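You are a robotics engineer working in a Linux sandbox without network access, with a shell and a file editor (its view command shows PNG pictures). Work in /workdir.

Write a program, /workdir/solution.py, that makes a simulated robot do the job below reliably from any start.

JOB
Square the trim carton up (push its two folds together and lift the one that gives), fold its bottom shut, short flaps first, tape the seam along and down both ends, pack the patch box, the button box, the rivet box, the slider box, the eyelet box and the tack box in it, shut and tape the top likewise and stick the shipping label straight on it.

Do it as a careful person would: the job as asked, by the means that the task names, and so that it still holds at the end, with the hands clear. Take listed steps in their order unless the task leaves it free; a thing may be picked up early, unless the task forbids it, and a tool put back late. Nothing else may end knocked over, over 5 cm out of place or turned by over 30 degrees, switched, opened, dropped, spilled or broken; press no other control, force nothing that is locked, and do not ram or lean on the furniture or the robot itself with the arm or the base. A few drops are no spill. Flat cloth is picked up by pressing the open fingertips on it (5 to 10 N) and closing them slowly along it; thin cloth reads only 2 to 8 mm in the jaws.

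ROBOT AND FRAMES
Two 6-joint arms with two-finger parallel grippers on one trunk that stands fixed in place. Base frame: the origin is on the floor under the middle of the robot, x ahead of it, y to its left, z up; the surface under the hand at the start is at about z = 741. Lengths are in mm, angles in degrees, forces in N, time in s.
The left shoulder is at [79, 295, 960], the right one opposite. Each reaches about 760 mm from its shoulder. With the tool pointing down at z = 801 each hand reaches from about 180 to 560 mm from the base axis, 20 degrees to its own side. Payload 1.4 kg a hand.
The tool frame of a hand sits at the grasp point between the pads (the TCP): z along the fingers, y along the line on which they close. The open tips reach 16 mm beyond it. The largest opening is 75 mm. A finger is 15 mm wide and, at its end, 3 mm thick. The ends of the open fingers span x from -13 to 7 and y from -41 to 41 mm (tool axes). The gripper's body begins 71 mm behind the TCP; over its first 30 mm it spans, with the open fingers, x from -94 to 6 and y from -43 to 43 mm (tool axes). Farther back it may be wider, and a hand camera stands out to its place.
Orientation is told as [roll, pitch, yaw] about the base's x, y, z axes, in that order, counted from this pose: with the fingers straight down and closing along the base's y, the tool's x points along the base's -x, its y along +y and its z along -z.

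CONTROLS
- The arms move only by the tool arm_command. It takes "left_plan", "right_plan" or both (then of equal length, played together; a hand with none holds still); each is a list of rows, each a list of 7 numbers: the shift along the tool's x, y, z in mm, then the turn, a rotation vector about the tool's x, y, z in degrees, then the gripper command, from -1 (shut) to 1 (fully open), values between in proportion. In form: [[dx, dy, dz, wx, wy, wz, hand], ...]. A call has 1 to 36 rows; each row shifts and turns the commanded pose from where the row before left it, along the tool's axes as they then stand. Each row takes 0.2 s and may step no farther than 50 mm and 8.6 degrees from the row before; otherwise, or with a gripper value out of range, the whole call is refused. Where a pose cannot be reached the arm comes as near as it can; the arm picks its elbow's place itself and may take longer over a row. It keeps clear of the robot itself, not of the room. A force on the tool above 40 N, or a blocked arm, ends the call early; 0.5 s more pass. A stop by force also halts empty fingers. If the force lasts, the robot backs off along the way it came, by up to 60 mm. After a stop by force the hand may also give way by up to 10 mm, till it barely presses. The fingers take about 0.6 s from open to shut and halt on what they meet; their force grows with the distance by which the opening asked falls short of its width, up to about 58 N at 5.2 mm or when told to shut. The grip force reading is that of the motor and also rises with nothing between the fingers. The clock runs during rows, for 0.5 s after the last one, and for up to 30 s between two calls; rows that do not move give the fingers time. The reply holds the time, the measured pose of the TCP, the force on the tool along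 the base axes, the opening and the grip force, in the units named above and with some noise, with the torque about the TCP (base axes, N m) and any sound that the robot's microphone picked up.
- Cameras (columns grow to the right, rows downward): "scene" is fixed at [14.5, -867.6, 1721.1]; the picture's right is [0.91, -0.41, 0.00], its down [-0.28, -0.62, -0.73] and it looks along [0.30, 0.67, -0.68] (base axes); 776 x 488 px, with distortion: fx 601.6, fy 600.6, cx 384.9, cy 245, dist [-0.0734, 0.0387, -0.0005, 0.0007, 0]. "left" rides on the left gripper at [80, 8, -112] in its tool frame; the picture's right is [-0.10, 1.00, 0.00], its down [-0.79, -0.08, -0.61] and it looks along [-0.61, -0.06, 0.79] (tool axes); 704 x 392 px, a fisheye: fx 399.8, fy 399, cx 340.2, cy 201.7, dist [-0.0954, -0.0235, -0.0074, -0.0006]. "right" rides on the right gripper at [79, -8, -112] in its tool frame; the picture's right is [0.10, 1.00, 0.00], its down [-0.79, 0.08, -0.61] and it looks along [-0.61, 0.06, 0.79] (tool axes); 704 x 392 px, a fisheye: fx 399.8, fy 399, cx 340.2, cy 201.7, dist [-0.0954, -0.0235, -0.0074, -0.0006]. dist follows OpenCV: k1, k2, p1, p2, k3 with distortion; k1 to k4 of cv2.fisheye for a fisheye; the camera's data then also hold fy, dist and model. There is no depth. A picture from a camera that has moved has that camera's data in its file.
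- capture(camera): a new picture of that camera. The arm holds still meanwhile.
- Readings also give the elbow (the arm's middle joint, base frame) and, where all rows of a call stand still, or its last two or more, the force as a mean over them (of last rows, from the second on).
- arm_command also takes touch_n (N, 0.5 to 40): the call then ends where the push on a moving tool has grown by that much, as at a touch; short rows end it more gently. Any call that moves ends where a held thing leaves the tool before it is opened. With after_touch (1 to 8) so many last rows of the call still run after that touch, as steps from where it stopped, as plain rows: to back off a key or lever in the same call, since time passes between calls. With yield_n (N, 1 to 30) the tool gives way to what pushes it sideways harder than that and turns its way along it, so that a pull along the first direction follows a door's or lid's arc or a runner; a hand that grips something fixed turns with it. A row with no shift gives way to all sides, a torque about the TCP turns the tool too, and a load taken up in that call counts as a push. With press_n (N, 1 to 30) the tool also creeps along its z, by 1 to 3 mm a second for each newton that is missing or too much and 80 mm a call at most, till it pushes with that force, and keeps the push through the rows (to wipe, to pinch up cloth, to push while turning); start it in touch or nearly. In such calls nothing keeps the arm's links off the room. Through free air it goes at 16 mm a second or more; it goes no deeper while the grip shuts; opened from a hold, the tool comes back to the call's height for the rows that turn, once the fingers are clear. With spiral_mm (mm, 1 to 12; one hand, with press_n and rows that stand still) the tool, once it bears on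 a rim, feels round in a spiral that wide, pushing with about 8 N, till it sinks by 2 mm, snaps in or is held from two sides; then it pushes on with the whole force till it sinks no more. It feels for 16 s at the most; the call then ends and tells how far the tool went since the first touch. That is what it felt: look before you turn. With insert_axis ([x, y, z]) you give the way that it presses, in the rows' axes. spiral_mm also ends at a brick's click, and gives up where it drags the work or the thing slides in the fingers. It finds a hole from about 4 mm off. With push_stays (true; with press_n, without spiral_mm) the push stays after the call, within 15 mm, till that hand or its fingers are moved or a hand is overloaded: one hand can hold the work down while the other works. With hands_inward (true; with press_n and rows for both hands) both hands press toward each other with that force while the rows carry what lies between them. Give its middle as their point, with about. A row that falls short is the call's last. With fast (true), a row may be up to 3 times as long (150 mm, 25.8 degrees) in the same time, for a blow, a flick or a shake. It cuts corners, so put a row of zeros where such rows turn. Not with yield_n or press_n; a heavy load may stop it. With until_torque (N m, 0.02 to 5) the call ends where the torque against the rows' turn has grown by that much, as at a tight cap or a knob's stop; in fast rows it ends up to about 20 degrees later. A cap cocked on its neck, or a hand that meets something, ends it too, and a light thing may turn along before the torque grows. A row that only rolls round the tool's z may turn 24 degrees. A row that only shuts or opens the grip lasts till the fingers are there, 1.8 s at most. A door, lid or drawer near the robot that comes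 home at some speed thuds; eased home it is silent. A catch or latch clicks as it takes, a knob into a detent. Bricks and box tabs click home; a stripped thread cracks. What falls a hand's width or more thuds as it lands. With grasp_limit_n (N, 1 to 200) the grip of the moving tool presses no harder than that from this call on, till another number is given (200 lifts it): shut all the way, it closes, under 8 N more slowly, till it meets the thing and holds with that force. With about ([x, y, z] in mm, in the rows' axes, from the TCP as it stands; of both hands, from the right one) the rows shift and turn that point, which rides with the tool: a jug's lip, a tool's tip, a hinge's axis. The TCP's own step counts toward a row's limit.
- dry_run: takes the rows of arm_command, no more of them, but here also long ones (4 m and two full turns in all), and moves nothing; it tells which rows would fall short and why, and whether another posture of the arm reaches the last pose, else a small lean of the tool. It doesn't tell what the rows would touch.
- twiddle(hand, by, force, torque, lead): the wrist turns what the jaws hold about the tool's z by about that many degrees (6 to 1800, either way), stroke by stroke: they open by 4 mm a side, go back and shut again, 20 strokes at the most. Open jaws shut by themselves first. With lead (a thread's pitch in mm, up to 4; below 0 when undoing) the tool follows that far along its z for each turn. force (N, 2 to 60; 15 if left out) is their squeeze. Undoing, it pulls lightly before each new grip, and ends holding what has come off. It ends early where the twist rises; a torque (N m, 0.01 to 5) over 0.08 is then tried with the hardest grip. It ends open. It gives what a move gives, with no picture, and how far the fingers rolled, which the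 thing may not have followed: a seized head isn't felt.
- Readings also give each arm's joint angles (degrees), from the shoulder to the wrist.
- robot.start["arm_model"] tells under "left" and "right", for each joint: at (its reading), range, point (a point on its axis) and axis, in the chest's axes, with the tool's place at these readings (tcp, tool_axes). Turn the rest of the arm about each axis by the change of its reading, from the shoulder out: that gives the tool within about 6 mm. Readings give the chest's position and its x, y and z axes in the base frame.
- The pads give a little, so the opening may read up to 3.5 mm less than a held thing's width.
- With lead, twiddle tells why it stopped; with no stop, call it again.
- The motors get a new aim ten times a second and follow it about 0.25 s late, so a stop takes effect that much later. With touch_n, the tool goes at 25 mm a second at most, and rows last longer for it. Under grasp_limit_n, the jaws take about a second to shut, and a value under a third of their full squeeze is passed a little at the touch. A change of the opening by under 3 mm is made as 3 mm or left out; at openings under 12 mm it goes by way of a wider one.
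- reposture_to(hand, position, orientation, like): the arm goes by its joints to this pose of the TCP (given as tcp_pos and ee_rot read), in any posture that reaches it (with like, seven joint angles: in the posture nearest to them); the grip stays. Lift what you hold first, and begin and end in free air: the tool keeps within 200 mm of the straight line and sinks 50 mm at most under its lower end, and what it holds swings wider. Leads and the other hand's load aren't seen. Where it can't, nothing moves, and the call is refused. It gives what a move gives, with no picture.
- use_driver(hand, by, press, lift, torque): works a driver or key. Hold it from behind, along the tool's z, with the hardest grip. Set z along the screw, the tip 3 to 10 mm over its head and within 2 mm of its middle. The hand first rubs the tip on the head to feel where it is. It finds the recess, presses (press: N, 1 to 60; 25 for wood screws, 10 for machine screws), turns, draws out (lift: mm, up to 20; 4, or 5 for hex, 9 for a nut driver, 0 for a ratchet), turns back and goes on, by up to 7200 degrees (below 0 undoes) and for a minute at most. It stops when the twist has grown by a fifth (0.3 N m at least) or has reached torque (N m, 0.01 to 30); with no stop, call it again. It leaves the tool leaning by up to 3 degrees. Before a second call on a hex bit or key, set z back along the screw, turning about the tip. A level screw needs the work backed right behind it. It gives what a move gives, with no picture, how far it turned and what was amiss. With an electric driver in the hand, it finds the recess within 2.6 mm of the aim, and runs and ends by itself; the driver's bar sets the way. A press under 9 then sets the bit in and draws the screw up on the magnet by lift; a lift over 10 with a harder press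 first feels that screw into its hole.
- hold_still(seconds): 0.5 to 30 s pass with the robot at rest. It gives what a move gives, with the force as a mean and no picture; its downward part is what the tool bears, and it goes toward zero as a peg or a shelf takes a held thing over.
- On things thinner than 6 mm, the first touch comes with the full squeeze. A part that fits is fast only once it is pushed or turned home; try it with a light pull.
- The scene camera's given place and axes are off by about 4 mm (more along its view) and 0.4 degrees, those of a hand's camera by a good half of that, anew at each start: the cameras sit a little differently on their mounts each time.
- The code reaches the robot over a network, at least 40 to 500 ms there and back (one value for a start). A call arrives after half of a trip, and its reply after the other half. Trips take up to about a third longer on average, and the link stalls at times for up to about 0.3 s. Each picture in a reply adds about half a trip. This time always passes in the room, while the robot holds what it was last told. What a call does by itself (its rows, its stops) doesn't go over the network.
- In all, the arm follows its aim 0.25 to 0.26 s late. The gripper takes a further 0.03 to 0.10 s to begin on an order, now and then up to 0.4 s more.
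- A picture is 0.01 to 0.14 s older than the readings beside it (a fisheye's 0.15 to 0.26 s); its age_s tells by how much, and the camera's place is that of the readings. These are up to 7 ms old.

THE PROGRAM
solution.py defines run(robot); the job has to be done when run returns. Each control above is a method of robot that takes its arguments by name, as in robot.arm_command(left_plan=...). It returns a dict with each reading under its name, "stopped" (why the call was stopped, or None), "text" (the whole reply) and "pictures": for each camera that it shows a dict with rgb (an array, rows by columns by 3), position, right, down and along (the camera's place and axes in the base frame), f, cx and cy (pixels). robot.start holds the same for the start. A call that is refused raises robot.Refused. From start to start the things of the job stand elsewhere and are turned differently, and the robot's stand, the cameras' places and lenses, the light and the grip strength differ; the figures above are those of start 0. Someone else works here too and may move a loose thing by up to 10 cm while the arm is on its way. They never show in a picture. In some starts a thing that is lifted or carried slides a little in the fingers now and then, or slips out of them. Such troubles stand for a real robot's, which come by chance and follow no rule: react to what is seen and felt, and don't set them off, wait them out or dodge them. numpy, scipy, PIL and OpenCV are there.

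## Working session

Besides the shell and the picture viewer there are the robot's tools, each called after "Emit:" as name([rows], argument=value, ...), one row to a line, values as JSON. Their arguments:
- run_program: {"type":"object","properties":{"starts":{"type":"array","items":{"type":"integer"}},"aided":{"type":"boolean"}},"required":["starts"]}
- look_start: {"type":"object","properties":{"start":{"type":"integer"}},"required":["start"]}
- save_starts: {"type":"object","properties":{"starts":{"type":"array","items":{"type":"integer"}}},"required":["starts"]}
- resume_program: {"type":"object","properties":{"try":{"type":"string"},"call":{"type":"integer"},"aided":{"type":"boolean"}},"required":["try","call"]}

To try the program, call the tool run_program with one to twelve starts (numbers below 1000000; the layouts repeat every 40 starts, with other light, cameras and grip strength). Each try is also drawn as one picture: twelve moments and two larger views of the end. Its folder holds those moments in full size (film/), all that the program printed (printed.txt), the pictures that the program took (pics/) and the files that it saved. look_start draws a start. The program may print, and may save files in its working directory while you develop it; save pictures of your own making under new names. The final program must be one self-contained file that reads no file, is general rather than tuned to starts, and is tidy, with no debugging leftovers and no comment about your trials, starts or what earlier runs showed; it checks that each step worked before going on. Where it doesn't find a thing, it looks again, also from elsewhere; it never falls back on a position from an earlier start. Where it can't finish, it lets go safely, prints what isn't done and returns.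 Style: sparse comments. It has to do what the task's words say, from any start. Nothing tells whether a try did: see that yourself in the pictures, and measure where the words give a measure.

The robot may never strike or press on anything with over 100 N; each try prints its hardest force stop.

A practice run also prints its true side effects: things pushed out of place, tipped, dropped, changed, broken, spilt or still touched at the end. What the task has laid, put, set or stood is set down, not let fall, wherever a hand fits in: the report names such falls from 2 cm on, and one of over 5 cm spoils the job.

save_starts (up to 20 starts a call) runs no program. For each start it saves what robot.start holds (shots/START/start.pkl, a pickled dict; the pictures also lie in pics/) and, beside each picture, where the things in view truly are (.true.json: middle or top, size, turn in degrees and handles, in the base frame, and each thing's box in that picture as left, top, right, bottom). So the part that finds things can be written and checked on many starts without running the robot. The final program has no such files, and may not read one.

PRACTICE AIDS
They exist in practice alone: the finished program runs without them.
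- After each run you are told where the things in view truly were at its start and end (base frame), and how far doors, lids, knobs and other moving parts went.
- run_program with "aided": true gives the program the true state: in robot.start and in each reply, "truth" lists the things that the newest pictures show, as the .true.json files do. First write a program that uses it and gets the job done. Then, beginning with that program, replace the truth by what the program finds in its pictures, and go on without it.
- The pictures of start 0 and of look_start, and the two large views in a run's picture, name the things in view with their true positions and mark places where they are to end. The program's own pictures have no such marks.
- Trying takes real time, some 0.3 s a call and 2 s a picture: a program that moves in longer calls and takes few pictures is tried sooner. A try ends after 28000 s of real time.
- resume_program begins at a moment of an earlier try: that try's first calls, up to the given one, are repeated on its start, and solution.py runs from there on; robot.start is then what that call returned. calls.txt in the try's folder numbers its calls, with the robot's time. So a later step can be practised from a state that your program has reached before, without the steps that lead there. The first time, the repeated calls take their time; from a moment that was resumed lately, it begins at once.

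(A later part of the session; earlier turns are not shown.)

```bash
cd /workdir && cat src/h_boxes.py src/z_run.py
```

```text
    # ------------------------------------------------------------ the boxes

    def mind_boxes(self, but=None):
        self.arms.room["boxes"] = [box for name, box in self.boxes.items() if name != but]

    def look_for_box(self, name, views=()):
        """A box that left the fingers over the open carton and is nowhere on the table has fallen in."""
        room, is_open = self.arms.room, self.carton and self.carton.end[2] > 0.5
        others = room["leaflet"] + room["feeder"] + [(centre, R, half + 25) for centre, R, half in room["gun"]]
        others += [self.carton.body(), *self.carton.panels()] if is_open else []

        def find(pictures):
            return find_box(pictures, name, self.table, others, tipped=not views) or self.lost_over_carton and len(pictures) > len(SEARCH)

        self.boxes.pop(name, None)
        self.mind_boxes()
        box = self.look_for(name, find, "left", views)
        note("%s found" % name, found=box)
        if isinstance(box, tuple):
            self.boxes[name] = box
        self.lost_over_carton = False
        self.mind_boxes()

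    def see_box(self, s, name, guess, others=()):
        """Takes over where a box lies, from close by, and also some others if they show well."""
        view = self.arms.picture(s)
        box = fit_box(view, name, guess)
        note(name, keep=("box", [view], name, guess), found=box)
        if box is None:
            raise Failed("the %s is not where it was" % name)
        self.boxes[name] = on_table(box)
        for other in others:
            if showing([view], self.boxes[other][0], faces(box)):
                seen = fit_box(view, other, self.boxes[other], 0.45)
                if seen and (seen[2] == self.boxes[other][2]).all():
                    self.boxes[other] = on_table(seen)
                note(other, found=self.boxes[other])
        return box

    def grasp(self, s, name, how):
        """Shuts a hand on a box; returns the box's pose in the hand."""
        arms, box, self.handled = self.arms, self.boxes[name], name
        self.mind_boxes()
        self.park(OTHER[s])
        arms.travel(grip=OPEN, still=2, **{s: back(box_grip(box, *how), 85)})
        for others, ahead in ((self.neighbours([name]), 30), ((), 0)):
            guess, box = box, self.see_box(s, name, box, others)
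            self.mind_boxes(name)
            pose = box_grip(box, *how)
            with arms.supposing(OPEN, "table"):
                room = arms.ease(s, [pose, back(pose, 30)])
            if room < 0 or (box[2] != guess[2]).any() or norm((box[0] - guess[0])[:2]) > 10 + ahead / 2:
                self.handled = None
                raise Failed("the %s lies otherwise than planned for" % name)
            arms.reach(s, back(pose, ahead), 3 if ahead else 1, 15 + ahead / 6)
        arms.jaws(s, SHUT, grasp_limit_n=14)
        width = arms.jaws(s, SHUT)
        if not -5 < width - 2 * box[2][how[0]] < 3 + abs(how[3]) / 3:
            raise Failed("the %s is not in the fingers" % name)
        centre, R = in_hand(arms.pose(s), box[0], box[1])
        arms.holds[s], self.taken_at[s] = width - abs(how[3]) / 3, pose
        note("grasped %s %s w %.1f" % (name, how, width))
        return centre * V(1, 0, 1), R

    def pick(self, s, name, how):
        arms, held, half = self.arms, self.grasp(s, name, how), self.boxes[name][2]
        arms.load[s] = np.array([[*held[0] + held[1] @ ((half - 14) * V(i, j, -1)), 16] for i in (1, -1) for j in (1, -1)])
        arms.go(step=20, **{s: arms.first_in_reach(s, raised(arms.cmd[s], 50), back(raised(arms.cmd[s], 30), 25), back(arms.cmd[s], 60))})
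        return held

    def leave_box(self, s, name, goal):
        arms = self.arms
        arms.release(s)
        arms.jaws(s, OPEN)
        arms.go(**{s: [back(arms.cmd[s], 70)] * 3})
        self.see_box(s, name, goal)
        self.mind_boxes()
        self.handled = None

    def packing_grip(self, box):
        return self.arms.easiest("left", [(how, approach(box_grip(box, *how))) for how in ((1, 1, 0, 0, -10), (1, -1, 0, 0, -10))])

    def free_grips(self, box):
        """The hands and grips that have room around a box, the surest first."""
        grips = [(axis, flip, lean, twist) for twist in (0, 15, -15, 30, -30) for lean in (0, 15, 25, 35, 42, 50)
                 for axis in (1, 0) for flip in (1, -1) if axis or not twist or box[2][0] < 30]
        grips.sort(key=lambda how: 2 * (how[0] == 0 and box[2][0] > 30) + (how[2] > 45))
        return ((s, how) for s in SIDES for how in grips if self.arms.ease(s, approach(box_grip(box, *how)), 5) > 6)

    def has_room(self, box):
        room = self.arms.room
        return self.table.holds(footprint([box])) and distance(footprint([box]), room["boxes"] + room["carton"] + room["leaflet"]) > 8

    def lay_flat(self, name):
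        """Rolls a box that has tipped over back onto a broad side; tells whether a hand has room for that."""
        arms, box = self.arms, self.boxes[name]
        self.mind_boxes(name)
        for s, flip in itertools.product(SIDES, (1, -1)):
            way, goal = box_roll(box, flip)
            with arms.supposing(OPEN):
                room = arms.ease(s, [back(way[0], 85), *way, back(way[-1], 70)])
            if room > 5 and self.has_room(goal):
                self.grasp(s, name, (0, flip, 40, 0))
                way, goal = box_roll(self.boxes[name], flip)
                arms.go(step=10, **{s: way[1:]})
                self.leave_box(s, name, goal)
                return True
        return False

    def plan_nudge(self, box):
        """The hand, its slant and the goal that drag a box to where it can be gripped; or None."""
        arms = self.arms
        for far, aside in itertools.product((45, 75, 105), (0, 30, -30, 60, -60, 90, -90, 135, -135)):
            way = rz(aside) @ unit(V(420, 330, 0) - box[0] * V(1, 1, 0))
            nearly, goal = ((box[0] + way * length, *box[1:]) for length in (far - 15, far))
            with arms.supposing(OPEN):
                helps = self.has_room(goal) and any(self.free_grips(nearly))
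            for s in SIDES if helps else ():
                slants = ((way, lean, spin) for lean in (0, 15, -15, 30, -30, 45, -45, 55, 65) for spin in range(0, 360, 30))
                with arms.supposing(SHUT):
                    room, how = arms.easiest(s, ((how, approach(box_nudge(box, *how)) + approach(box_nudge(goal, *how))) for how in slants), 15)
                if room > 6:
                    note("nudge %s %s from %s to %s room %.0f" % (s, how, box[0][:2], goal[0][:2], room))
                    return s, how, goal
        return None

    def nudge(self, name):
        """Drags a box that no hand can grip, under shut fingertips; tells whether there is room for that."""
        arms = self.arms
        self.mind_boxes(name)
        plan = self.plan_nudge(self.boxes[name])
        if plan:
            (s, how, goal), box, self.handled = plan, self.boxes[name], name
            start, end = box_nudge(box, *how), box_nudge(goal, *how)
            self.park(OTHER[s])
            arms.travel(grip=OPEN, still=2, **{s: back(start, 70)})
            if norm((self.see_box(s, name, box)[0] - box[0])[:2]) > 10:
                return True
            arms.reach(s, back(start, 5, SHUT), 2)
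            arms.go(step=6, **{s: [arms.bend(s, pose, how[0] * pull - EZ * 4, TIP) for pose, pull in ((start, 0), (end, 1.5))]})
            arms.go(step=12, **{s: raised(arms.pose(s), 35)})
            self.leave_box(s, name, goal)
        return bool(plan)

    def plan_shift(self, name):
        """The hand, grip and goal that move a box out of the work area and to where it can be packed, as far as may be; or None."""
        arms, box = self.arms, self.boxes[name]
        self.mind_boxes(name)
        others = np.array([b[0][:2] for b in arms.room["boxes"]] + [(0, 0)])
        grid = [V(x, y) for x in range(270, 641, 20) for y in range(100, 561, 20) if x > self.table.near + 45 and y < self.table.left - 28]

        def elbow_room(spot):
            return np.linalg.norm(others - spot, axis=1).min()

        def merit(spot):
            far = norm(spot - V(60, 300))
            return min(elbow_room(spot), 100) - abs(far - 370) / 6 - max(far - 485, 0) - abs(spot[1] - 380) / 20

        def options(s, how, spot):
            goals = (box_at(box, spot, yaw) for yaw in range(0, 360, 15))
            goals = [goal for goal in goals if apart([goal], arms.room["boxes"]) > 12 and self.has_room(goal)]
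            rooms = [arms.ease(s, approach(box_grip(goal, *how), 70), 7) for goal in goals]
            return [(min(room, self.packing_grip(goal)[0]), (s, how, goal)) for room, goal in zip(rooms, goals) if room > 8]

        grid = sorted((p for p in grid if norm(p - box[0][:2]) > 30 and elbow_room(p) > 60), key=merit, reverse=True)
        grips = list(itertools.islice(self.free_grips(box), 5))
        if grips and grips[0][0] == "left":
            depths = [0, *range(20, int(intrusion(box[0])) - 29, 20)]
            tiers = [[p for p in grid if depth - 20 < intrusion(p) <= depth] for depth in depths]
        else:
            tiers = [[p for p in grid if norm(p - V(60, -300)) < 660]]
        for spots in tiers:
            plans = []
            for (s, how), spot in itertools.product(grips, spots[:40]):
                plans += options(s, how, spot) if s == grips[0][0] else []
                if any(room > 8 for room, _ in plans):
                    break
            if plans:
                return best(plans)
        return None

    def shift_one(self, names):
        """Moves the first of these boxes that can be moved; tells whether there was one."""
        for name in names:
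            with self.arms.supposing(OPEN):
                plan = self.plan_shift(name)
            if plan:
                s, how, goal = plan
                note("shift %s %s %s from %s to %s" % (name, s, how, self.boxes[name][0][:2], goal[0][:2]))
                pose = holding(self.pick(s, name, how), *goal[:2])
                self.arms.travel(**{s: raised(pose, 50)})
                self.arms.reach(s, raised(pose, -2), step=20)
                self.leave_box(s, name, goal)
                return True
        return False

    def neighbours(self, names):
        return [other for other, box in self.boxes.items() if other not in names
                and min(norm(box[0] - self.boxes[name][0]) for name in names) < 150]

    def free(self, names):
        """Moves one of these boxes, or else one that is in their way; tells whether it could."""
        return self.shift_one(names) or any(map(self.nudge, names)) or self.shift_one(self.neighbours(names))

    def clear_work_area(self, move, depth):
        for _ in range(14):
            names = sorted((name for name, box in self.boxes.items() if intrusion(box[0]) > depth), key=lambda name: self.boxes[name][0][0])
            if not names or not move(names):
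                break
        self.mind_boxes()

    def make_room(self):
        self.clear_work_area(self.shift_one, 5)
        self.centre_flat_carton()
        self.clear_work_area(self.free, 45)
        self.clear_work_area(self.shift_one, 5)

    def pack(self, name):
        self.settle((392, 35), -15, 16, 5)
        for _ in range(8):
            if name not in self.boxes:
                return
            self.mind_boxes(name)
            tipped = self.boxes[name][2][2] > BOXES[name][2] / 2
            with self.arms.supposing(OPEN):
                room, how = self.packing_grip(self.boxes[name])
            if room > 6 and not tipped:
                self.put_in(name, self.pick("left", name, how))
            elif not (tipped and self.lay_flat(name) or self.free([name])):
                break
        raise Failed("the %s cannot be reached" % name)

    def put_in(self, name, held):
        arms, carton = self.arms, self.carton
        side, height, roll = SLOTS[name]
        half, out = BOXES[name] / 2, np.sign(side)
        floor = V(*carton.centre[:2], TABLE + 4)

        def over_slot(up):
            tilt, R = turn(carton.seam, roll * out), carton.R
            R = R @ rz(180) if holding(held, floor, R)[1][:, 0] @ carton.seam < 0 else R
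            return holding(held, floor + EZ * (height + up) + carton.across * side + tilt @ (carton.across * out * half[1] + EZ * half[2]), tilt @ R)

        way = [(floor + EZ * z - carton.seam * (10 + 100 * tip) + carton.across * 6,
                axes(-EZ - (carton.seam + carton.across * 0.6) * tip, carton.seam)) for z, tip in ((240, 0.25), (160, 0), (85 + height * 0.9, 0))]
        arms.travel(left=way[0])
        arms.go(left=way[1:], step=25)
        arms.reach("left", over_slot(40), 3, tolerance=2)
        arms.reach("left", over_slot(-1))
        arms.release("left")
        arms.jaws("left", opening(2 * half[1] + 7))
        arms.reach("left", back(over_slot(0), 28))
        arms.go(left=way[:0:-1], step=25)
        view = arms.picture("left")
        note("packed", self, keep=("packed", [view], name, carton))
        arms.go(left=way[0])
        if not in_carton([view], name, carton):
            raise Failed("the %s is not in the carton" % name)
        del self.boxes[name]
        self.handled = None
        if not self.boxes:
            self.watch()



def steps(job):
    def shut(end):
        return [("fold the short %s flaps" % end, job.fold_short_flaps), ("fold the long %s flaps" % end, job.fold_long_flaps),
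                ("tape the %s" % end, job.tape)]

    return [("look the table over", job.survey), ("make room for the carton", job.make_room), ("square the carton up", job.square_up),
            ("stand it bottom up", job.stand_on_its_top), ("get the tape gun ready", job.ready_gun), *shut("bottom"),
            ("turn the carton over", job.turn_over), *(("pack the %s" % name, partial(job.pack, name)) for name in BOXES), *shut("top"),
            ("put the tape gun back", job.return_gun), ("lay the label on", job.lay_label), ("press the label down", job.press_label)]


def carry_out(job, step, tries=7):
    """Returns what went wrong last, if the step did not work in the end."""
    trouble = None
    for _ in range(tries):
        try:
            if trouble:
                job.recover()
            step()
            return None
        except Exception as error:
            trouble = str(error)
            note("TROUBLE", error=error)
    return trouble


def run(robot):
    job = Job(robot)
    todo = steps(job)
    for k, (what, step) in enumerate(todo):
        trouble = carry_out(job, step)
        if trouble:
            with suppress(Failed, robot.Refused):
                job.let_go()
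                job.arms.travel(left=WATCH[0], right=WATCH[0], grip=OPEN)
            print("Could not %s: %s." % (what, trouble))
            print("Not done: %s." % ", ".join(what for what, _ in todo[k:]))
            return
    print("The carton is packed, taped and labelled.")
```

```bash
cd /workdir && cat src/a_math.py src/b_arms.py
```

```text
import itertools
import math
import re
from contextlib import contextmanager, suppress
from functools import partial

import cv2
import numpy as np
from scipy.optimize import least_squares
from scipy.spatial.distance import cdist
from scipy.spatial.transform import Rotation as Rot

R_DOWN = np.diag([-1.0, 1.0, -1.0])
EX, EY, EZ = np.eye(3)
SIDES = ("left", "right")
OTHER = {"left": "right", "right": "left"}
SIGN = {"left": 1, "right": -1}
TABLE = 741.0
OPEN, SHUT = 1.0, -1.0


class Failed(Exception):
    pass


class HeldBack(Failed):
    pass


def cos(deg):
    return math.cos(math.radians(deg))


def sin(deg):
    return math.sin(math.radians(deg))


def norm(v):
    return float(np.linalg.norm(v))


def V(*a):
    return np.array(a, float)


def unit(v):
    v = np.asarray(v, float)
    return v / np.linalg.norm(v)


def turn(axis, deg):
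    return Rot.from_rotvec(unit(axis) * math.radians(deg)).as_matrix()


def rz(deg):
    return turn(EZ, deg)


def rpy(r, p, y):
    return Rot.from_euler("xyz", [r, p, y], degrees=True).as_matrix() @ R_DOWN


def rotvec(R):
    return np.degrees(Rot.from_matrix(R).as_rotvec())


def from_rotvec(w):
    return Rot.from_rotvec(np.radians(w)).as_matrix()


def axes(z, x):
    """Tool orientation with fingers along z and the camera side toward x."""
    z = unit(z)
    x = unit(np.asarray(x, float) - z * np.dot(x, z))
    return np.column_stack([x, np.cross(z, x), z])


def wrap(a, period=360.0):
    return (a + period / 2) % period - period / 2


class Kin:
    """Forward and inverse kinematics of one arm, base frame."""
    J = [0, 1, 3, 4, 5, 6]

    def __init__(self, model, chest):
        self.at = np.array(model["at"])[self.J]
        self.lim = np.array(model["range"])[self.J]
        self.pt = np.array(model["point"])[self.J] + chest
        self.ax = np.array([unit(model["axis"][j]) for j in self.J])
        self.tcp = np.array(model["tcp"]) + chest
        self.R0 = Rot.from_matrix(np.array(model["tool_axes"]).T).as_matrix()
        self.K = [np.array([[0, -a[2], a[1]], [a[2], 0, -a[0]], [-a[1], a[0], 0]]) for a in self.ax]
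        self.base = np.zeros(3)
        self.sign = np.sign(self.pt[0, 1])

    def chain(self, q):
        R, t = np.eye(3), self.base
        pts, axs = [], []
        for i in range(6):
            pts.append(R @ self.pt[i] + t)
            axs.append(R @ self.ax[i])
            a = math.radians(q[i] - self.at[i])
            Ri = np.eye(3) + math.sin(a) * self.K[i] + (1 - math.cos(a)) * self.K[i] @ self.K[i]
            t = t + R @ (self.pt[i] - Ri @ self.pt[i])
            R = R @ Ri
        return R @ self.tcp + t, R @ self.R0, np.array(pts), np.array(axs)

    def jac(self, q):
        p, R, pts, axs = self.chain(q)
        return p, R, np.vstack([np.cross(axs, p - pts).T, axs.T])

    def rough(self, p, R):
        """The elbow-up joint angles in closed form, whatever the joints' limits; None if the pose is too far."""
        x, y, z = p + R @ V(-43.7, 0, -166.5) - self.base - V(*self.pt[0, :2], self.pt[1, 2])
        forward, sideways = V(x, y, 0) / math.hypot(x, y), V(-y, x, 0) / math.hypot(x, y)
        pitch = math.atan2(R[:, 2] @ forward, R[2, 2]) % (2 * math.pi)
        x, z = math.hypot(x, y) - 20 - 73.9 * math.sin(pitch), z - 73.9 * math.cos(pitch)
        bend = (x * x + z * z - 264.05 ** 2 - 252.2 ** 2) / (2 * 264.05 * 252.2)
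        if abs(bend) > 0.999:
            return None
        bend = math.acos(bend)
        shoulder = math.atan2(x, z) - math.atan2(252.2 * math.sin(bend), 264.05 + 252.2 * math.cos(bend))
        axis = EZ * math.sin(pitch) - forward * math.cos(pitch)
        q = np.degrees([-self.sign * math.atan2(forward[1], forward[0]), shoulder, bend, pitch - shoulder - bend,
                        math.acos(np.clip(-self.sign * R[:, 2] @ sideways, -1, 1)), self.sign * math.atan2(-R[:, 1] @ axis, -R[:, 0] @ axis)])
        return wrap(q + V(0, 0, 13.74, -13.74, 0, 0))

    def ik(self, p, R, q, n=40):
        q = np.array(q, float)
        W = V(1, 1, 1, 200, 200, 200)
        for _ in range(n):
            pc, Rc, J = self.jac(q)
            e = np.r_[p - pc, Rot.from_matrix(R @ Rc.T).as_rotvec()] * W
            if np.abs(e).max() < 0.05:
                break
            J = J * W[:, None]
            dq = np.degrees(np.linalg.solve(J.T @ J + 50 * np.eye(6), J.T @ e))
            q = np.clip(q + dq * min(1, 25 / np.abs(dq).max()), self.lim[:, 0], self.lim[:, 1])
        return q, float(np.linalg.norm(e))

    def sag(self, q):
        """How far the links and gears give under their own weight, in degrees a joint."""
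        p, R, pts, axs = self.chain(q)
        masses = ((1.3, (pts[1] + pts[2]) / 2), (1.0, (pts[2] + pts[3]) / 2), (0.45, (pts[3] + pts[4]) / 2), (0.35, pts[5]),
                  (0.7, p + R @ V(-35, 0, -90)))
        torque = np.zeros(6)
        for j, (mass, at) in enumerate(masses, 2):
            arm = at - pts[:j]
            torque[:j] += (axs[:j, 1] * arm[:, 0] - axs[:j, 0] * arm[:, 1]) * mass * 0.00981
        return V(0, 0.07, 0, 0.34, 0.55, 0) * torque + V(0, -0.08, 0.13, 0.13, 0.1, 0) * np.tanh(torque / 0.05)

    def margin(self, q):
        return float(np.minimum(q - self.lim[:, 0], self.lim[:, 1] - q).min())


class Cam:
    """One picture with its camera model; R's columns are right, down, along."""

    def __init__(self, pic):
        self.rgb = np.asarray(pic["rgb"])
        self.p = np.array(pic["position"], float)
        self.R = Rot.from_matrix(np.column_stack([pic["right"], pic["down"], pic["along"]])).as_matrix()
        self.f = V(pic["f"], pic.get("fy", pic["f"]))
        self.c = V(pic["cx"], pic["cy"])
        self.k = np.array(pic["dist"], float)
        self.fish = pic["model"] == "fisheye"
        self.h, self.w = self.rgb.shape[:2]

    def local(self, X):
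        k = self.k
        if self.fish:
            r = np.hypot(X[..., 0], X[..., 1]) + 1e-9
            t = np.arctan2(r, X[..., 2])
            t2 = np.minimum(t, 1.25) ** 2
            d = t * (1 + t2 * (k[0] + t2 * (k[1] + t2 * (k[2] + t2 * k[3]))))
            return X[..., :2] * (d / r)[..., None] * self.f + self.c
        z = np.maximum(X[..., 2], 1.0)
        x, y = X[..., 0] / z, X[..., 1] / z
        r2 = np.minimum(x * x + y * y, 1.5)
        s = 1 + r2 * (k[0] + r2 * (k[1] + r2 * k[4]))
        u = x * s + 2 * k[2] * x * y + k[3] * (r2 + 2 * x * x)
        v = y * s + k[2] * (r2 + 2 * y * y) + 2 * k[3] * x * y
        return np.stack([u, v], -1) * self.f + self.c

    def project(self, P):
        return self.local((np.asarray(P, float) - self.p) @ self.R)

    def rays(self, uv):
        uv = np.asarray(uv, float)
        K = np.array([[self.f[0], 0, self.c[0]], [0, self.f[1], self.c[1]], [0, 0, 1]])
        fn = cv2.fisheye.undistortPoints if self.fish else cv2.undistortPoints
        xy = fn(uv.reshape(-1, 1, 2), K, self.k).reshape(uv.shape)
        d = np.concatenate([xy, np.ones(xy.shape[:-1] + (1,))], -1) @ self.R.T
        return d / np.linalg.norm(d, axis=-1, keepdims=True)

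    def sample(self, P, img=None):
        uv = self.project(P).astype(np.float32)
        return cv2.remap(self.rgb if img is None else img, uv[..., 0], uv[..., 1], cv2.INTER_LINEAR)


# ---------------------------------------------------------------- arms

STIFFNESS = V(80, 80, 80, 10, 10, 10) * 1000
FRICTION = V(0.6, 1.0, 1.0, 0.25, 0.15, 0.15) * 1000
SLACK = V(0.25, 0.62, 0.2, 0.2, 0.25, 0.25)
PLAY = V(-0.45, -0.05, -0.03, -0.06, -0.03, -0.14)
PARK = V(-60, 10, 85, 60, 90, 0)
TIP = V(-3, 0, 16)


def block(centre, half, R=np.eye(3)):
    return np.asarray(centre, float), R, np.asarray(half, float)


def back(pose, by, *grip):
    return (pose[0] - pose[1][:, 2] * by, pose[1], *grip)


def raised(pose, by):
    return (pose[0] + EZ * by, *pose[1:])


def opening(width):
    return min(OPEN, width / 37.5 - 1)


def hand_spheres(width):
    """Rows of x, y, z and radius that cover the hand, in its tool frame."""
    S = []
    for z in (13, -3, -20, -38, -57):
        thick = 1.5 + (16 - z) * 0.155
        for x in np.linspace(6 - thick * 1.3, -10 - (16 - z) * 0.93, 2 + (16 - z) // 22):
            S += [(x, s * (width / 2 + thick), z, thick) for s in (1, -1)]
    S += [(x, y, -86, 16) for x in np.linspace(-80, -8, 4) for y in (-29, 0, 29)]
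    S += [(-44, 0, z, 42) for z in (-130, -165)]
    S += [(25, 0, -110, 12), (50, 0, -115, 12), (87, 0, -121, 34)]
    return np.array(S, float)


class Arms:
    """Moves the arms in true coordinates; a pose is (position, rotation[, grip])."""

    def __init__(self, robot):
        self.robot = robot
        self.last = robot.start
        chest = np.array(robot.start["chest position"])
        self.nominal, self.kin = ({s: Kin(robot.start["arm_model"][s], chest) for s in SIDES} for _ in range(2))
        self.sent = {s: self.reading(s) for s in SIDES}
        self.grip = {s: opening(self.width(s)) for s in SIDES}
        self.slack = {s: np.zeros(6) for s in SIDES}
        self.holds, self.load, self.weight, self.gain = {}, {}, {}, {}
        for s in SIDES:
            self.release(s)
        self.room = {"table": [block((700, 0, TABLE - 100), (560, 1500, 100))],
                     "fixed": [block((42, 0, 765), (131, 430, 108)), block((960, 0, 1000), (100, 900, 300)), block((-48, 0, 1200), (45, 45, 400))]}
        self.correct({s: np.zeros(15) for s in SIDES})

    @contextmanager
    def supposing(self, grip, *without):
        """For planning: the fingers stand at grip, and some things don't count as obstacles."""
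        room, grips = self.room, self.grip
        self.room, self.grip = {name: group for name, group in room.items() if name not in without}, dict.fromkeys(SIDES, grip)
        try:
            yield
        finally:
            self.room, self.grip = room, grips

    def correct(self, errors):
        self.error = errors
        for s, e in errors.items():
            self.kin[s].base, self.kin[s].lim = e[6:9], self.nominal[s].lim + e[:6, None] + V(2, -2)
        self.cmd = {s: self.kin[s].chain(self.aim(s))[:2] for s in SIDES}

    def reading(self, s):
        return np.array(self.last[s + "_tcp_pos"], float), rpy(*self.last[s + "_ee_rot"])

    def width(self, s):
        return self.last[s + "_grip_width"]

    def motors(self, s, pose):
        return self.nominal[s].ik(*pose, np.array(self.last[s + "_joint angles"])[Kin.J])[0]

    def droop(self, s, q):
        """How far the motors give under what the hand carries."""
        weight, point = self.weight[s]
        return np.degrees(-weight * self.lever(s, q, point)[2] / STIFFNESS) if weight else 0.0

    def true(self, s, motors):
        q = motors + self.error[s][:6]
        return q + self.kin[s].sag(q)

    def aim(self, s):
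        q = self.true(s, self.motors(s, self.sent[s]))
        return q + self.droop(s, q)

    def q(self, s):
        motors = self.motors(s, self.reading(s))
        return self.true(s, motors) + PLAY * (self.motors(s, self.sent[s]) - motors)

    def pose(self, s):
        return self.kin[s].chain(self.q(s))[:2]

    def point(self, s, point):
        p, R = self.pose(s)
        return p + R @ point

    def solve(self, s, p, R):
        """Joint angles for a pose, or None."""
        q = self.kin[s].rough(p, R)
        if q is None or self.kin[s].margin(q) < -0.5:
            return None
        q, miss = self.kin[s].ik(p, R, q)
        return q if miss < 0.5 else None

    def first_in_reach(self, s, *poses):
        return next((pose for pose in poses if self.solve(s, *pose) is not None), poses[-1])

    def ease(self, s, poses, floor=-99):
        """The least room, in the joints and around the arm, along a row of poses; gives up at floor."""
        qs = [self.kin[s].rough(*pose[:2]) for pose in poses]
        least = min(-99 if q is None else min(self.kin[s].margin(q), q[2] - 22) for q in qs)
        for q in qs:
            if least > floor:
                least = min(least, 2 * self.clearance({OTHER[s]: PARK, s: q}, [s]))
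        return least

    def easiest(self, s, options, enough=99):
        """Of (choice, poses) pairs, the room and the choice of the first with enough room, else of the one with most."""
        best = -99, None
        for choice, poses in options:
            room = self.ease(s, poses, best[0]) if best[0] < enough else -99
            if room > best[0]:
                best = room, choice
        return best

    def lever(self, s, q, point):
        _, R, J = self.kin[s].jac(q)
        return J[:3] + np.cross(J[3:].T, R @ point).T

    def force(self, s, point):
        """The force that the hand exerts at a point of the tool, from how far the joints lag."""
        q = self.true(s, self.motors(s, self.reading(s)))
        torque = STIFFNESS * np.radians(self.aim(s) - q)
        return np.linalg.lstsq(self.lever(s, q, point).T / FRICTION[:, None], torque / FRICTION, rcond=None)[0]

    def bend(self, s, pose, force, point):
        """The command that brings the soft arm to a pose while it exerts a force there."""
        q = self.solve(s, pose[0], pose[1])
        if q is None:
            raise Failed("a pose is out of reach")
        kin = self.kin[s]
        q = np.clip(q + np.degrees(self.lever(s, q, point).T @ force / STIFFNESS), kin.lim[:, 0] + 1, kin.lim[:, 1] - 1)
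        return (*kin.chain(q)[:2], *pose[2:])

    def play(self, paths, **options):
        """Sends one row for each pose."""
        orders = {s: [] for s in paths}
        for s, path in paths.items():
            q = self.aim(s)
            for p, R, _ in path:
                before, (q, miss) = q, self.kin[s].ik(p, R, q)
                if miss > 1.5:
                    raise Failed("a pose is out of reach")
                self.slack[s] = np.clip(self.slack[s] + q - before, -SLACK, SLACK)
                orders[s].append(self.nominal[s].chain(q - self.error[s][:6] - self.kin[s].sag(q) - self.droop(s, q))[:2])
        first = 0
        while first < max(map(len, paths.values())):
            plans = {s + "_plan": [] for s in paths}
            for s, path in paths.items():
                for (p, R), (*pose, grip) in zip(orders[s][first:first + 36], path[first:first + 36]):
                    p0, R0 = self.sent[s]
                    row = np.r_[R0.T @ (p - p0), rotvec(R0.T @ R)]
                    row *= min(1, 49.5 / (norm(row[:3]) + 1e-9), 8.5 / (norm(row[3:]) + 1e-9)) * (norm(row) > 0.2)
                    plans[s + "_plan"].append([*row.tolist(), float(np.clip(grip, SHUT, OPEN))])
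                    self.sent[s] = p0 + R0 @ row[:3], R0 @ from_rotvec(row[3:])
                    self.cmd[s], self.grip[s] = tuple(pose), grip
            self.last = self.robot.arm_command(**plans, **options)
            stopped = self.last["stopped"] or ("held back" if "would meet" in self.last["text"] else "")
            if stopped:
                self.sent.update({s: self.reading(s) for s in SIDES if s in paths or s in stopped})
                self.correct(self.error)
            slipped = re.search(r"row (\d+) \((\w+) hand\): the held thing left", stopped)
            for s, width in self.holds.items():
                if width is not None and (self.width(s) < width - 7 or slipped and slipped[2] == s):
                    self.release(s)
                    raise Failed("a held thing slipped out of the fingers")
            if stopped and not slipped:
                raise (Failed if self.last["stopped"] else HeldBack)("an arm was stopped")
            first += max(int(slipped[1]) - 1, 0) if slipped else 36

    def release(self, s):
        self.holds[s], self.load[s], self.weight[s] = None, np.zeros((0, 4)), (0.0, np.zeros(3))

    def go(self, step=30, rows=1, **options):
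        """Straight lines through the poses given under left and right, in step with each other."""
        ways = {s: options.pop(s) for s in SIDES if s in options}
        ways = {s: w if isinstance(w, list) else [w] for s, w in ways.items()}
        at = {s: (*self.cmd[s], self.grip[s]) for s in ways}
        paths = {s: [] for s in ways}
        for k in range(max(map(len, ways.values()))):
            to = {s: (*w[min(k, len(w) - 1)], at[s][2])[:3] for s, w in ways.items()}
            spin = {s: rotvec(at[s][1].T @ to[s][1]) for s in ways}
            n = max([rows] + [math.ceil(max(norm(to[s][0] - at[s][0]) / step, norm(spin[s]) / min(8, step / 2))) for s in ways])
            for s in ways:
                paths[s] += [(at[s][0] + (to[s][0] - at[s][0]) * i / n, at[s][1] @ from_rotvec(spin[s] * i / n), to[s][2])
                             for i in range(1, n + 1)]
            at = to
        self.play(paths, **options)

    def reach(self, s, pose, tries=1, step=15, tolerance=1.5):
        """Goes straight to a pose, making up for each joint's lag and friction; returns by how much it was missed."""
        goal = self.solve(s, pose[0], pose[1])
        if goal is None:
            raise Failed("a pose is out of reach")
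        for _ in range(tries):
            way = goal - self.q(s)
            lead = (SLACK * np.clip(way / 0.3, -1, 1) - self.slack[s]) * (way * self.slack[s] < 0.5 * SLACK * np.abs(way)) * (np.abs(way) > 0.12)
            order = goal + np.clip(self.aim(s) - self.q(s) + 0.8 * lead, -3, 3)
            self.go(step=step, rows=2, **{s: (*self.kin[s].chain(order)[:2], *pose[2:])})
            miss = self.pose(s)[0] - pose[0]
            if norm(miss) < tolerance:
                break
        return miss

    def jaws(self, s, grip, **options):
        self.go(rows=3, **{s: (*self.cmd[s], grip)}, **options)
        return self.width(s)

    def spheres(self, s, q):
        p, R, joints, axs = self.kin[s].chain(q)
        hand = np.vstack([hand_spheres(37.5 * (self.grip[s] + 1)), self.load[s]])
        links = np.vstack([joints[4] + axs[4] * 22, (joints[3] + joints[4]) / 2, np.linspace(joints[3], joints[2], 7),
                           np.linspace(joints[2], joints[1], 5)[1:], [joints[0] + EZ * z for z in (-10, -70)]])
        return np.vstack([hand[:, :3] @ R.T + p, links]), np.r_[hand[:, 3], np.full(len(links), 38)]

    def clearance(self, qs, moving):
        boxes = [b for group in self.room.values() for b in group]
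        centre, turned, half = (np.array(a) for a in zip(*boxes))
        body = {s: self.spheres(s, q) for s, q in qs.items()}
        (P, r), (Q, t) = body["left"], body["right"]
        least = (cdist(P, Q) - r[:, None] - t).min() - 20
        for s in moving:
            P, r = body[s]
            outside = np.abs(np.einsum("bpi,bij->bpj", P[:-2] - centre[:, None], turned)) - half[:, None]
            least = min(least, (np.linalg.norm(np.maximum(outside, 0), axis=2) - r[:-2]).min(),
                        (cdist(P[:-13], P[-6:]) - r[:-13, None] - r[-6:]).min())
        return least

    def route(self, goals, margin, tries):
        """A smooth curve in joint space that keeps clear of the room and the other arm."""
        now = {s: self.aim(s) for s in SIDES}
        ends = [self.clearance(now, goals), self.clearance({**now, **goals}, goals)]
        if ends[1] < 0:
            return None
        rng = np.random.default_rng(0)
        for attempt in range(tries):
            spread = V(22, 14, 22, 35, 35, 30) * min(1.5, attempt / 30)
            knots = {s: np.array([now[s], *np.clip([now[s] + (q - now[s]) * f + rng.normal(size=6) * spread for f in (1 / 3, 2 / 3)],
                                                  self.kin[s].lim[:, 0] + 4, self.kin[s].lim[:, 1] - 4), q]) for s, q in goals.items()}

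            def curve(t, knots=knots):
                return {s: V((1 - t) ** 3, 3 * t * (1 - t) ** 2, 3 * t * t * (1 - t), t ** 3) @ k for s, k in knots.items()}

            if all(self.clearance({**now, **curve(t)}, goals) >= min(margin, ends[0] - 3 + 100 * t, ends[1] - 3 + 100 * (1 - t))
                   for t in (np.arange(1, 37) * 17 % 37) / 37):
                return curve
        return None

    def travel(self, speed=1.0, margin=28, grip=None, still=0, **targets):
        """Moves through free air to poses or joint angles; a new grip is taken on the way."""
        goals = {s: t if isinstance(t, np.ndarray) else self.solve(s, t[0], t[1]) for s, t in targets.items()}
        if any(q is None for q in goals.values()):
            raise Failed("a pose is out of reach")
        grips = {s: self.grip[s] if grip is None else grip[s] if isinstance(grip, dict) else grip for s in goals}
        self.grip.update({s: max(self.grip[s], g) for s, g in grips.items()})
        curve = self.route(goals, margin, 150 if len(goals) > 1 else 500)
        if curve is None and len(goals) > 1:
            for s, q in goals.items():
                self.travel(speed, margin, grips[s], still, **{s: q})
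            return
        if curve is None:
            self.go(rows=3, **{s: (*self.cmd[s], grips[s]) for s in goals})
            curve = self.route(goals, margin / 2, 500)
        if curve is None:
            raise Failed("no free way for the arm")
        fine = np.linspace(0, 1, 41)
        poses = [[self.kin[s].chain(q)[:2] for s, q in curve(t).items()] for t in fine]
        length = np.cumsum([0] + [1e-6 + max(max(norm(b[0] - a[0]) / 44, norm(rotvec(a[1].T @ b[1])) / 7.5) for a, b in zip(*pair))
                                  for pair in zip(poses, poses[1:])])
        pace = np.ones(math.ceil(length[-1] / speed) + 1)
        pace[[0, -1]] = 0.5
        times = np.r_[np.interp(np.cumsum(pace) / pace.sum() * length[-1], length, fine), np.ones(still)]
        self.play({s: [(*self.kin[s].chain(curve(t)[s])[:2], grips[s]) for t in times] for s in goals})
        # The summed-up rows drift from the robot's own aim; free air shows by how much.
        for s in goals:
            if not self.weight[s][0]:
                summed = self.motors(s, self.sent[s])
                drift = self.motors(s, self.reading(s)) + self.slack[s] - summed
                note("WARN drift %s %s" % (s, drift) if np.abs(drift).max() > 1.5 else "")
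                self.sent[s] = self.nominal[s].chain(summed + drift * (1 if np.abs(drift).max() > 2 else 0.2))[:2]
        self.correct(self.error)

    def picture(self, camera):
        reply = self.robot.capture(camera=camera)
        self.last = {**self.last, **reply}
        cam = Cam(reply["pictures"][camera])
        if camera in SIDES:
            p, R = self.reading(camera)
            cam.side, cam.joints, cam.gain = camera, self.q(camera) - self.error[camera][:6], self.gain.get(camera)
            cam.mount = R.T @ (cam.p - p), R.T @ cam.R
            cam.p, cam.R = camera_pose(self.nominal[camera], cam, self.error[camera])
        cam.robot = np.vstack([np.column_stack(self.spheres(s, self.q(s))) for s in SIDES if s != camera])
        return cam

    def gaze(self, s, eye, at, spin=0):
        """Joint angles that put a hand camera at eye, with the point at above the fingertips in its picture."""
        R = turn(at - eye, spin) @ axes(at - eye, EZ * (at - eye)[2]) @ turn(EY, 22)
        return self.solve(s, eye - R @ V(80, 8 * SIGN[s], -112), R)


def camera_pose(kin, cam, error):
    p, R = kin.chain(cam.joints + error[:6])[:2]
    return p + error[6:9] + R @ (cam.mount[0] + error[9:12]), R @ from_rotvec(error[12:]) @ cam.mount[1]
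```

```bash
cd /workdir && cat src/b_shapes.py src/e_grips.py
```

```text
# ---------------------------------------------------------------- the things' shapes

LONG, SHORT, BOARD = 121.5, 86.5, 1.75
HINGE, FLAP = (50.5, 47.0, 50.5, 47.0), (85.0, 87.5, 85.0, 87.5)
BOXES = {"patch box": V(68, 50, 36), "button box": V(65, 45, 34), "rivet box": V(60, 42, 30),
         "slider box": V(60, 42, 30), "eyelet box": V(55, 40, 28), "tack box": V(55, 40, 28)}
LABEL, FEEDER_TOP = V(76, 44), 815.0
GUN_HEIGHT, ROLLER, HUB = 769.0, V(173, -36, 0), V(61, 26.5, 26)


def upright(yaw):
    """A carton's axes with the worked end on top; at yaw 0 the seam runs along y."""
    return rz(yaw) @ np.column_stack([EY, -EX, EZ])


def lying(yaw):
    """A carton's axes with the worked end toward the robot."""
    return rz(yaw) @ np.column_stack([EY, -EZ, -EX])


def heading(v):
    return math.degrees(math.atan2(v[1], v[0]))


class Carton:
    """R's columns run along the seam, across it and toward the end being worked on.

    Walls 0 to 3 face -R[:, 1], R[:, 0], R[:, 1] and -R[:, 0]; flaps 0 to 3 are theirs at that end, 4 to 7 at the other.
    """

    def __init__(self, centre, R, shear=90.0, flaps=(0,) * 8):
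        self.centre, self.R, self.shear, self.flaps = np.array(centre, float), R, shear, np.array(flaps, float)
        self.seam, self.across, self.end = R.T
        self.yaw = heading(rz(-90) @ self.seam)

    def panels(self):
        """Centre, axes and half sizes of the four walls and eight flaps."""
        slant = self.seam * cos(self.shear) + self.across * sin(self.shear)
        walls, flaps = [], [None] * 8
        for i, (out, run, half) in enumerate(((-SHORT * slant, self.seam, LONG), (LONG * self.seam, slant, SHORT),
                                              (SHORT * slant, -self.seam, LONG), (-LONG * self.seam, -slant, SHORT))):
            inward = np.cross(self.end, run)
            walls.append(block(self.centre + out, (half, HINGE[i], BOARD), np.column_stack([run, self.end, inward])))
            for k, way in ((i, self.end), (i + 4, -self.end)):
                up = way * cos(self.flaps[k]) + inward * sin(self.flaps[k])
                flaps[k] = block(self.centre + out + way * HINGE[i] + up * FLAP[i] / 2, (half - 3, FLAP[i] / 2, BOARD),
                                 np.column_stack([run, up, np.cross(run, up)]))
        return walls + flaps

    def rested(self, place, R, lift=0.0):
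        """The same carton, set on the table elsewhere."""
        moved = Carton(V(*place[:2], 0), R, self.shear, self.flaps)
        moved.centre[2] = TABLE + 1 + lift - min(c[2] - np.abs(T[2]) @ half for c, T, half in moved.panels())
        return moved

    def other_end(self):
        return Carton(self.centre, self.R @ np.diag([1, -1, -1]), 180 - self.shear, self.flaps[[6, 5, 4, 7, 2, 1, 0, 3]])

    def hinge(self, i):
        """The middle of a flap's crease on the standing carton, and the way out of its wall."""
        centre, R, _ = self.panels()[i]
        return centre + EZ * HINGE[i], -R[:, 2]

    def near(self, place, R, within, askew):
        return norm(self.centre[:2] - place) < within and norm(rotvec(R @ self.R.T)) < askew

    def body(self):
        return block(self.centre, (LONG, SHORT, HINGE[0]), self.R)

    def top(self):
        return self.centre + EZ * (HINGE[0] + BOARD)


def box_at(box, spot, yaw):
    return block(V(*spot, TABLE + box[2][2]), box[2], rz(yaw))


def on_table(box):
    return box_at(box, box[0][:2], heading(box[1][:, 0]))


def gun_blocks(origin, R):
    """The gun's origin lies 65 mm ahead of the middle of its handle; R's columns run ahead, toward the roll and up."""
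    return [block(origin + R @ V(*at), half, R) for at, half in
            (((-62, 0, 0), (63, 12, 16)), ((61, 28, 0), (56, 56, 29)), ((140, -15, 0), (43, 32, 29)))]


def feeder_blocks(label):
    """The feeder, and some room around the label; its R has the first column along its short side, pointing off the feeder."""
    centre, R = label
    return [block(V(*centre[:2], TABLE + 36) - R[:, 0] * 61, (55, 57, 37), R), block(V(*centre[:2], FEEDER_TOP - 4), (28, 44, 10), R)]


def footprint(blocks):
    """The corners, the middles of the sides and the centres of level blocks, halfway up."""
    return np.array([centre + R @ (half * V(i, j, 0)) for centre, R, half in blocks for i in (1, 0, -1) for j in (1, 0, -1)]).reshape(-1, 3)


def distance(points, blocks):
    return min((np.linalg.norm(np.maximum(np.abs((np.asarray(points) - centre) @ R) - half, 0), axis=1).min(initial=999)
                for centre, R, half in blocks), default=999)


def apart(these, those):
    """The gap between two groups of level blocks."""
    return min(distance(footprint(these), those), distance(footprint(those), these))


# ---------------------------------------------------------------- how the hands meet the things

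PAD = V(-3, 0, 8)


def box_grip(box, axis, flip, lean=0, twist=0, off=0):
    """The jaws close along the box's length (axis 0) or width (axis 1)."""
    centre, R, half = box
    side = np.cross(R[:, 2], turn(R[:, 2], twist) @ R[:, axis] * flip)
    H = axes(-R[:, 2] * cos(lean) - side * sin(lean), side)
    return centre + R[:, 2] * (half[2] - 9) + side * off - H @ PAD, H


def box_roll(box, flip):
    """A grip, then its way, that rolls a tipped box over its far edge onto a broad side; and where the box ends."""
    centre, R, half = box
    (p, H), side = box_grip(box, 0, flip, 40), np.cross(EZ, R[:, 0] * flip)
    edge = centre - side * half[1] - EZ * half[2]
    way = [(edge + EZ * angle / 24 + T @ (p - edge), T @ H) for angle in (0, 24, 48, 72) for T in [turn(np.cross(side, EZ), angle)]]
    return way, block(edge - side * half[2] + EZ * half[1], half[[0, 2, 1]], R)


def box_nudge(box, way, lean, spin):
    """The pose with the shut fingertips on the middle of a box, leaning toward the way in which they drag it."""
    R = turn(np.cross(EZ, way), lean) @ rz(spin) @ R_DOWN
    return box[0] + EZ * box[2][2] - R @ TIP, R


def approach(pose, by=85, lift=50):
    return [pose, back(pose, by), raised(pose, lift)]


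def holding(held, centre, R):
    """The hand's pose that brings a thing, given in the hand's frame, to a place."""
    H = R @ held[1].T
    return centre - H @ held[0], H


def in_hand(hand, centre, R):
    return hand[1].T @ (centre - hand[0]), hand[1].T @ R


def gun_grip(gun, flip):
    """Flip 1 has the camera over the handle's end; flip -1, the grip for taping, has it over the roll."""
    origin, G = gun
    tilt = 25 if flip > 0 else 20
    fingers, closing = V(sin(tilt), 0, -cos(tilt)), EY * flip
    return origin + G @ V(-35, 0, -6), G @ np.column_stack([np.cross(closing, fingers), closing, fingers])


def gun_spheres(held):
    S = np.array([(x, 0, 0, 15) for x in range(-125, 0, 24)] + [(169, -24, z, 12) for z in (-17, 0, 17)]
                 + [(61 + 30 * cos(t), 32 + 30 * sin(t), z, 22) for t in range(0, 360, 60) for z in (-9, 9)]
                 + [(125, -10, z, 14) for z in (-16, 16)], float)
    return np.column_stack([S[:, :3] @ held[1].T + held[0], S[:, 3]])


def label_grip(label, side, pitch, off=0, up=0):
    """One finger over the label's free edge and one under it."""
    centre, R = label
    ahead = rz(side) @ -R[:, 0]
    H = axes(ahead * cos(pitch) - EZ * sin(pitch), np.cross(EZ, ahead))
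    return centre + R @ V(9 + off, 0.3 * side, up) - H @ TIP, H


def nip(carton):
    """A grip on the long flap that stands up on the robot's left."""
    return carton.hinge(2)[0] + carton.seam * 40 + EZ * 62, axes(-EZ * cos(40) - carton.seam * sin(40), carton.seam)


def fingertip_on_flap(carton, i, angle, radius, lean, gap, tilt, off=0):
    """The pose, and the point of the inner fingertip, that lie on flap i folded in by angle."""
    crease, out = carton.hinge(i)
    near = np.cross(EZ, out) * -np.sign(np.cross(EZ, out)[0])
    fingers, inward = -out * sin(lean) - EZ * cos(lean), -out * cos(lean) + EZ * sin(lean)
    R = axes(fingers * cos(tilt) - near * sin(tilt), near * cos(tilt) + fingers * sin(tilt))
    tip = V(7, (gap / 2 + 1) * np.sign(R[:, 1] @ inward), 16)
    at = crease + (EZ * cos(angle) - out * sin(angle)) * radius + (out * cos(angle) + EZ * sin(angle)) * (BOARD + off)
    return (at - R @ tip, R, opening(abs(gap))), tip


def fingertips_astride(carton, along, gap, up=0, aside=0):
    """The pose, and the point between the fingertips, with one finger on either side of the seam."""
    R = axes(-EZ * cos(35) - carton.seam * sin(35), carton.seam)
    tip = V(7, 0, 16)
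    return (carton.top() + carton.seam * along + EZ * up - carton.across * aside - R @ tip, R, opening(gap)), tip


class Squaring:
    """Fingertip poses about the lying carton, measured from the crease that stays on the table."""
    FLANK, PUSHER, PRESSER = V(-3, 6.5, -2), V(-3, -37.5, 16), V(-3, 38.5, 16)
    # Angle of the rising wall, and roll and pitch of the finger that leads it.
    ARC = ((20, 18, 0), (32, 14, 0), (45, 7, 0), (60, 0, -5), (75, -8, -10), (90, -16, -17), (102, -24, -23), (112, -28, -28))

    def __init__(self, carton):
        self.right, self.far = -carton.seam, -carton.end
        self.pivot = V(*carton.centre[:2], TABLE + 1) + self.right * (LONG - SHORT * cos(carton.shear))

    def butt(self, tip):
        """Takes the carton to lie against the left fingertip."""
        self.pivot = self.pivot + self.right * ((tip - self.pivot) @ self.right + 2 * LONG + 4)

    def finger(self, u, h, roll, pitch=0, point=TIP, grip=SHUT):
        R = turn(self.far, roll) @ axes(-EZ, -self.far) @ turn(EY, pitch)
        return (self.pivot + self.right * u + EZ * h - R @ point, R, grip), point

    def left_fold(self, off=0, h=1):
        return self.finger(-2 * LONG - 4 - off, h, -52)

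    def right_fold(self, off, h=1):
        return self.finger(2 * SHORT + off, h, np.interp(h, (5, 30), (36, 22)))

    def arc(self, angle, roll, pitch, off=0):
        return self.finger((2 * SHORT + 2) * cos(angle) + off, (2 * SHORT + 2) * sin(angle) + 2, roll, pitch, self.FLANK)

    def astride(self, angle, point=PUSHER, off=0, up=0):
        """The open right hand over the risen fold: one finger behind its wall, the other on top."""
        u = 171 * cos(angle) + 3 * sin(angle) - 26 * min(0.4, cos(angle) / sin(angle))
        return self.finger(u + off, 170 * sin(angle) - 18 + up, 22, 0, self.PUSHER, OPEN)[0], point

    def on_top(self, s, near, pitch, h=8):
        (p, *rest), point = self.finger(-190 if s == "left" else 90, h, -20 * SIGN[s], pitch)
        return (p - self.far * near, *rest), point

    def key_poses(self, s):
        if s == "left":
            return [pose for pose, _ in (self.left_fold(14), self.left_fold(14, 45), self.left_fold(120, 70))]
        return [pose for pose, _ in (self.right_fold(20), self.right_fold(20, 45), *(self.arc(*row) for row in self.ARC[1::2]),
                                     *map(self.astride, (60, 90, 135)))]


class Clamp:
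    """The carton held between the shut fingertips of both hands, by its end walls (axis 0) or long walls (axis 1)."""
    LEAN = 38

    def __init__(self, carton, axis, place, R):
        self.start, self.axis = carton, axis
        spin = rotvec(R @ carton.R.T)
        self.way = [carton.rested(carton.centre[:2] * (1 - f) + V(*place) * f, from_rotvec(spin * f) @ carton.R, 17)
                    for f in np.linspace(0, 1, 10)] + [carton.rested(place, R, -8)]
        centres, _, halves = zip(*carton.panels())
        self.hub = carton.R.T @ (np.average(centres, 0, [h[0] * h[1] for h in halves]) - carton.centre) + 12 * R[2]

    def hand(self, s, carton, camera, pitch, off=0):
        """The pose, the way out of the wall and the touching point."""
        out = self.start.R[:, self.axis] * np.sign(self.start.R[1, self.axis]) * SIGN[s]
        along = unit(np.cross(out * SIGN[s], EZ)) * sin(pitch) - EZ * cos(pitch)
        out, along = (carton.R @ self.start.R.T @ v for v in (out, along))
        H = axes(along * cos(self.LEAN) - out * sin(self.LEAN), np.cross(along, out) * SIGN[s] * camera)
        tip = TIP + EY * 3 * np.sign(-H[:, 1] @ out)
        at = carton.centre + carton.R @ self.hub + out * ((LONG, SHORT)[self.axis] + BOARD + off)
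        return (at - H @ tip, H, SHUT), out, tip

    def options(self, s):
        stages = [(self.start, 35), (self.start, 0), *((c, 0) for c in self.way[1::2] + self.way[-1:]), (self.way[-1], 35)]
        for how in ((camera, pitch) for camera in (-1, 1) for pitch in range(80, -51, -5)):
            yield how, [self.hand(s, carton, *how, off)[0] for carton, off in stages]


class Taping:
    """Commands for the gun's roller and the left fingertips, measured from the middle of the carton's top."""

    def __init__(self, arms, carton, held):
        self.arms, self.carton, self.held = arms, carton, held
        self.roller, self.trim, self.cut = held[0] + held[1] @ ROLLER, np.zeros(3), False

    def astride(self, along, gap, up=0, aside=0, force=0):
        pose, tip = fingertips_astride(self.carton, along, gap, up, aside)
        return self.arms.bend("left", pose, -EZ * force, tip)

    def beside(self, force, off=0):
        pose, tip = fingertip_on_flap(self.carton, 0, 90, 34, 35, 0, 30, off)
        return self.arms.bend("left", pose, -EZ * force, tip)

    def gun(self, along, up, lean, push=0, lift=0):
        seam = self.carton.seam
        ahead, roll_side = -EZ * cos(lean) - seam * sin(lean), EZ * sin(lean) - seam * cos(lean)
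        G = np.column_stack([ahead, roll_side, np.cross(ahead, roll_side)])
        at = self.carton.top() + seam * along + EZ * up + self.trim
        return self.arms.bend("right", holding(self.held, at - G @ ROLLER, G), seam * push + EZ * lift, self.roller)

    def along(self):
        return (self.arms.point("right", self.roller) - self.carton.top()) @ self.carton.seam

    def roll(self, *rows, level=False):
        """Leads the roller on, making up for its sideways drift, and with level also for its height."""
        carton = self.carton
        for row in rows:
            with suppress(HeldBack):
                self.arms.go(right=self.gun(*row), step=8)
            self.cut |= "snap" in str(self.arms.last.get("heard"))
            miss = carton.top() + carton.seam * row[0] + EZ * row[1] - self.arms.point("right", self.roller)
            self.trim += 0.6 * (carton.across * (miss @ carton.across) + EZ * miss[2] * level)
            note("roll %s" % (row,), REC.job, roller=self.roller)
```

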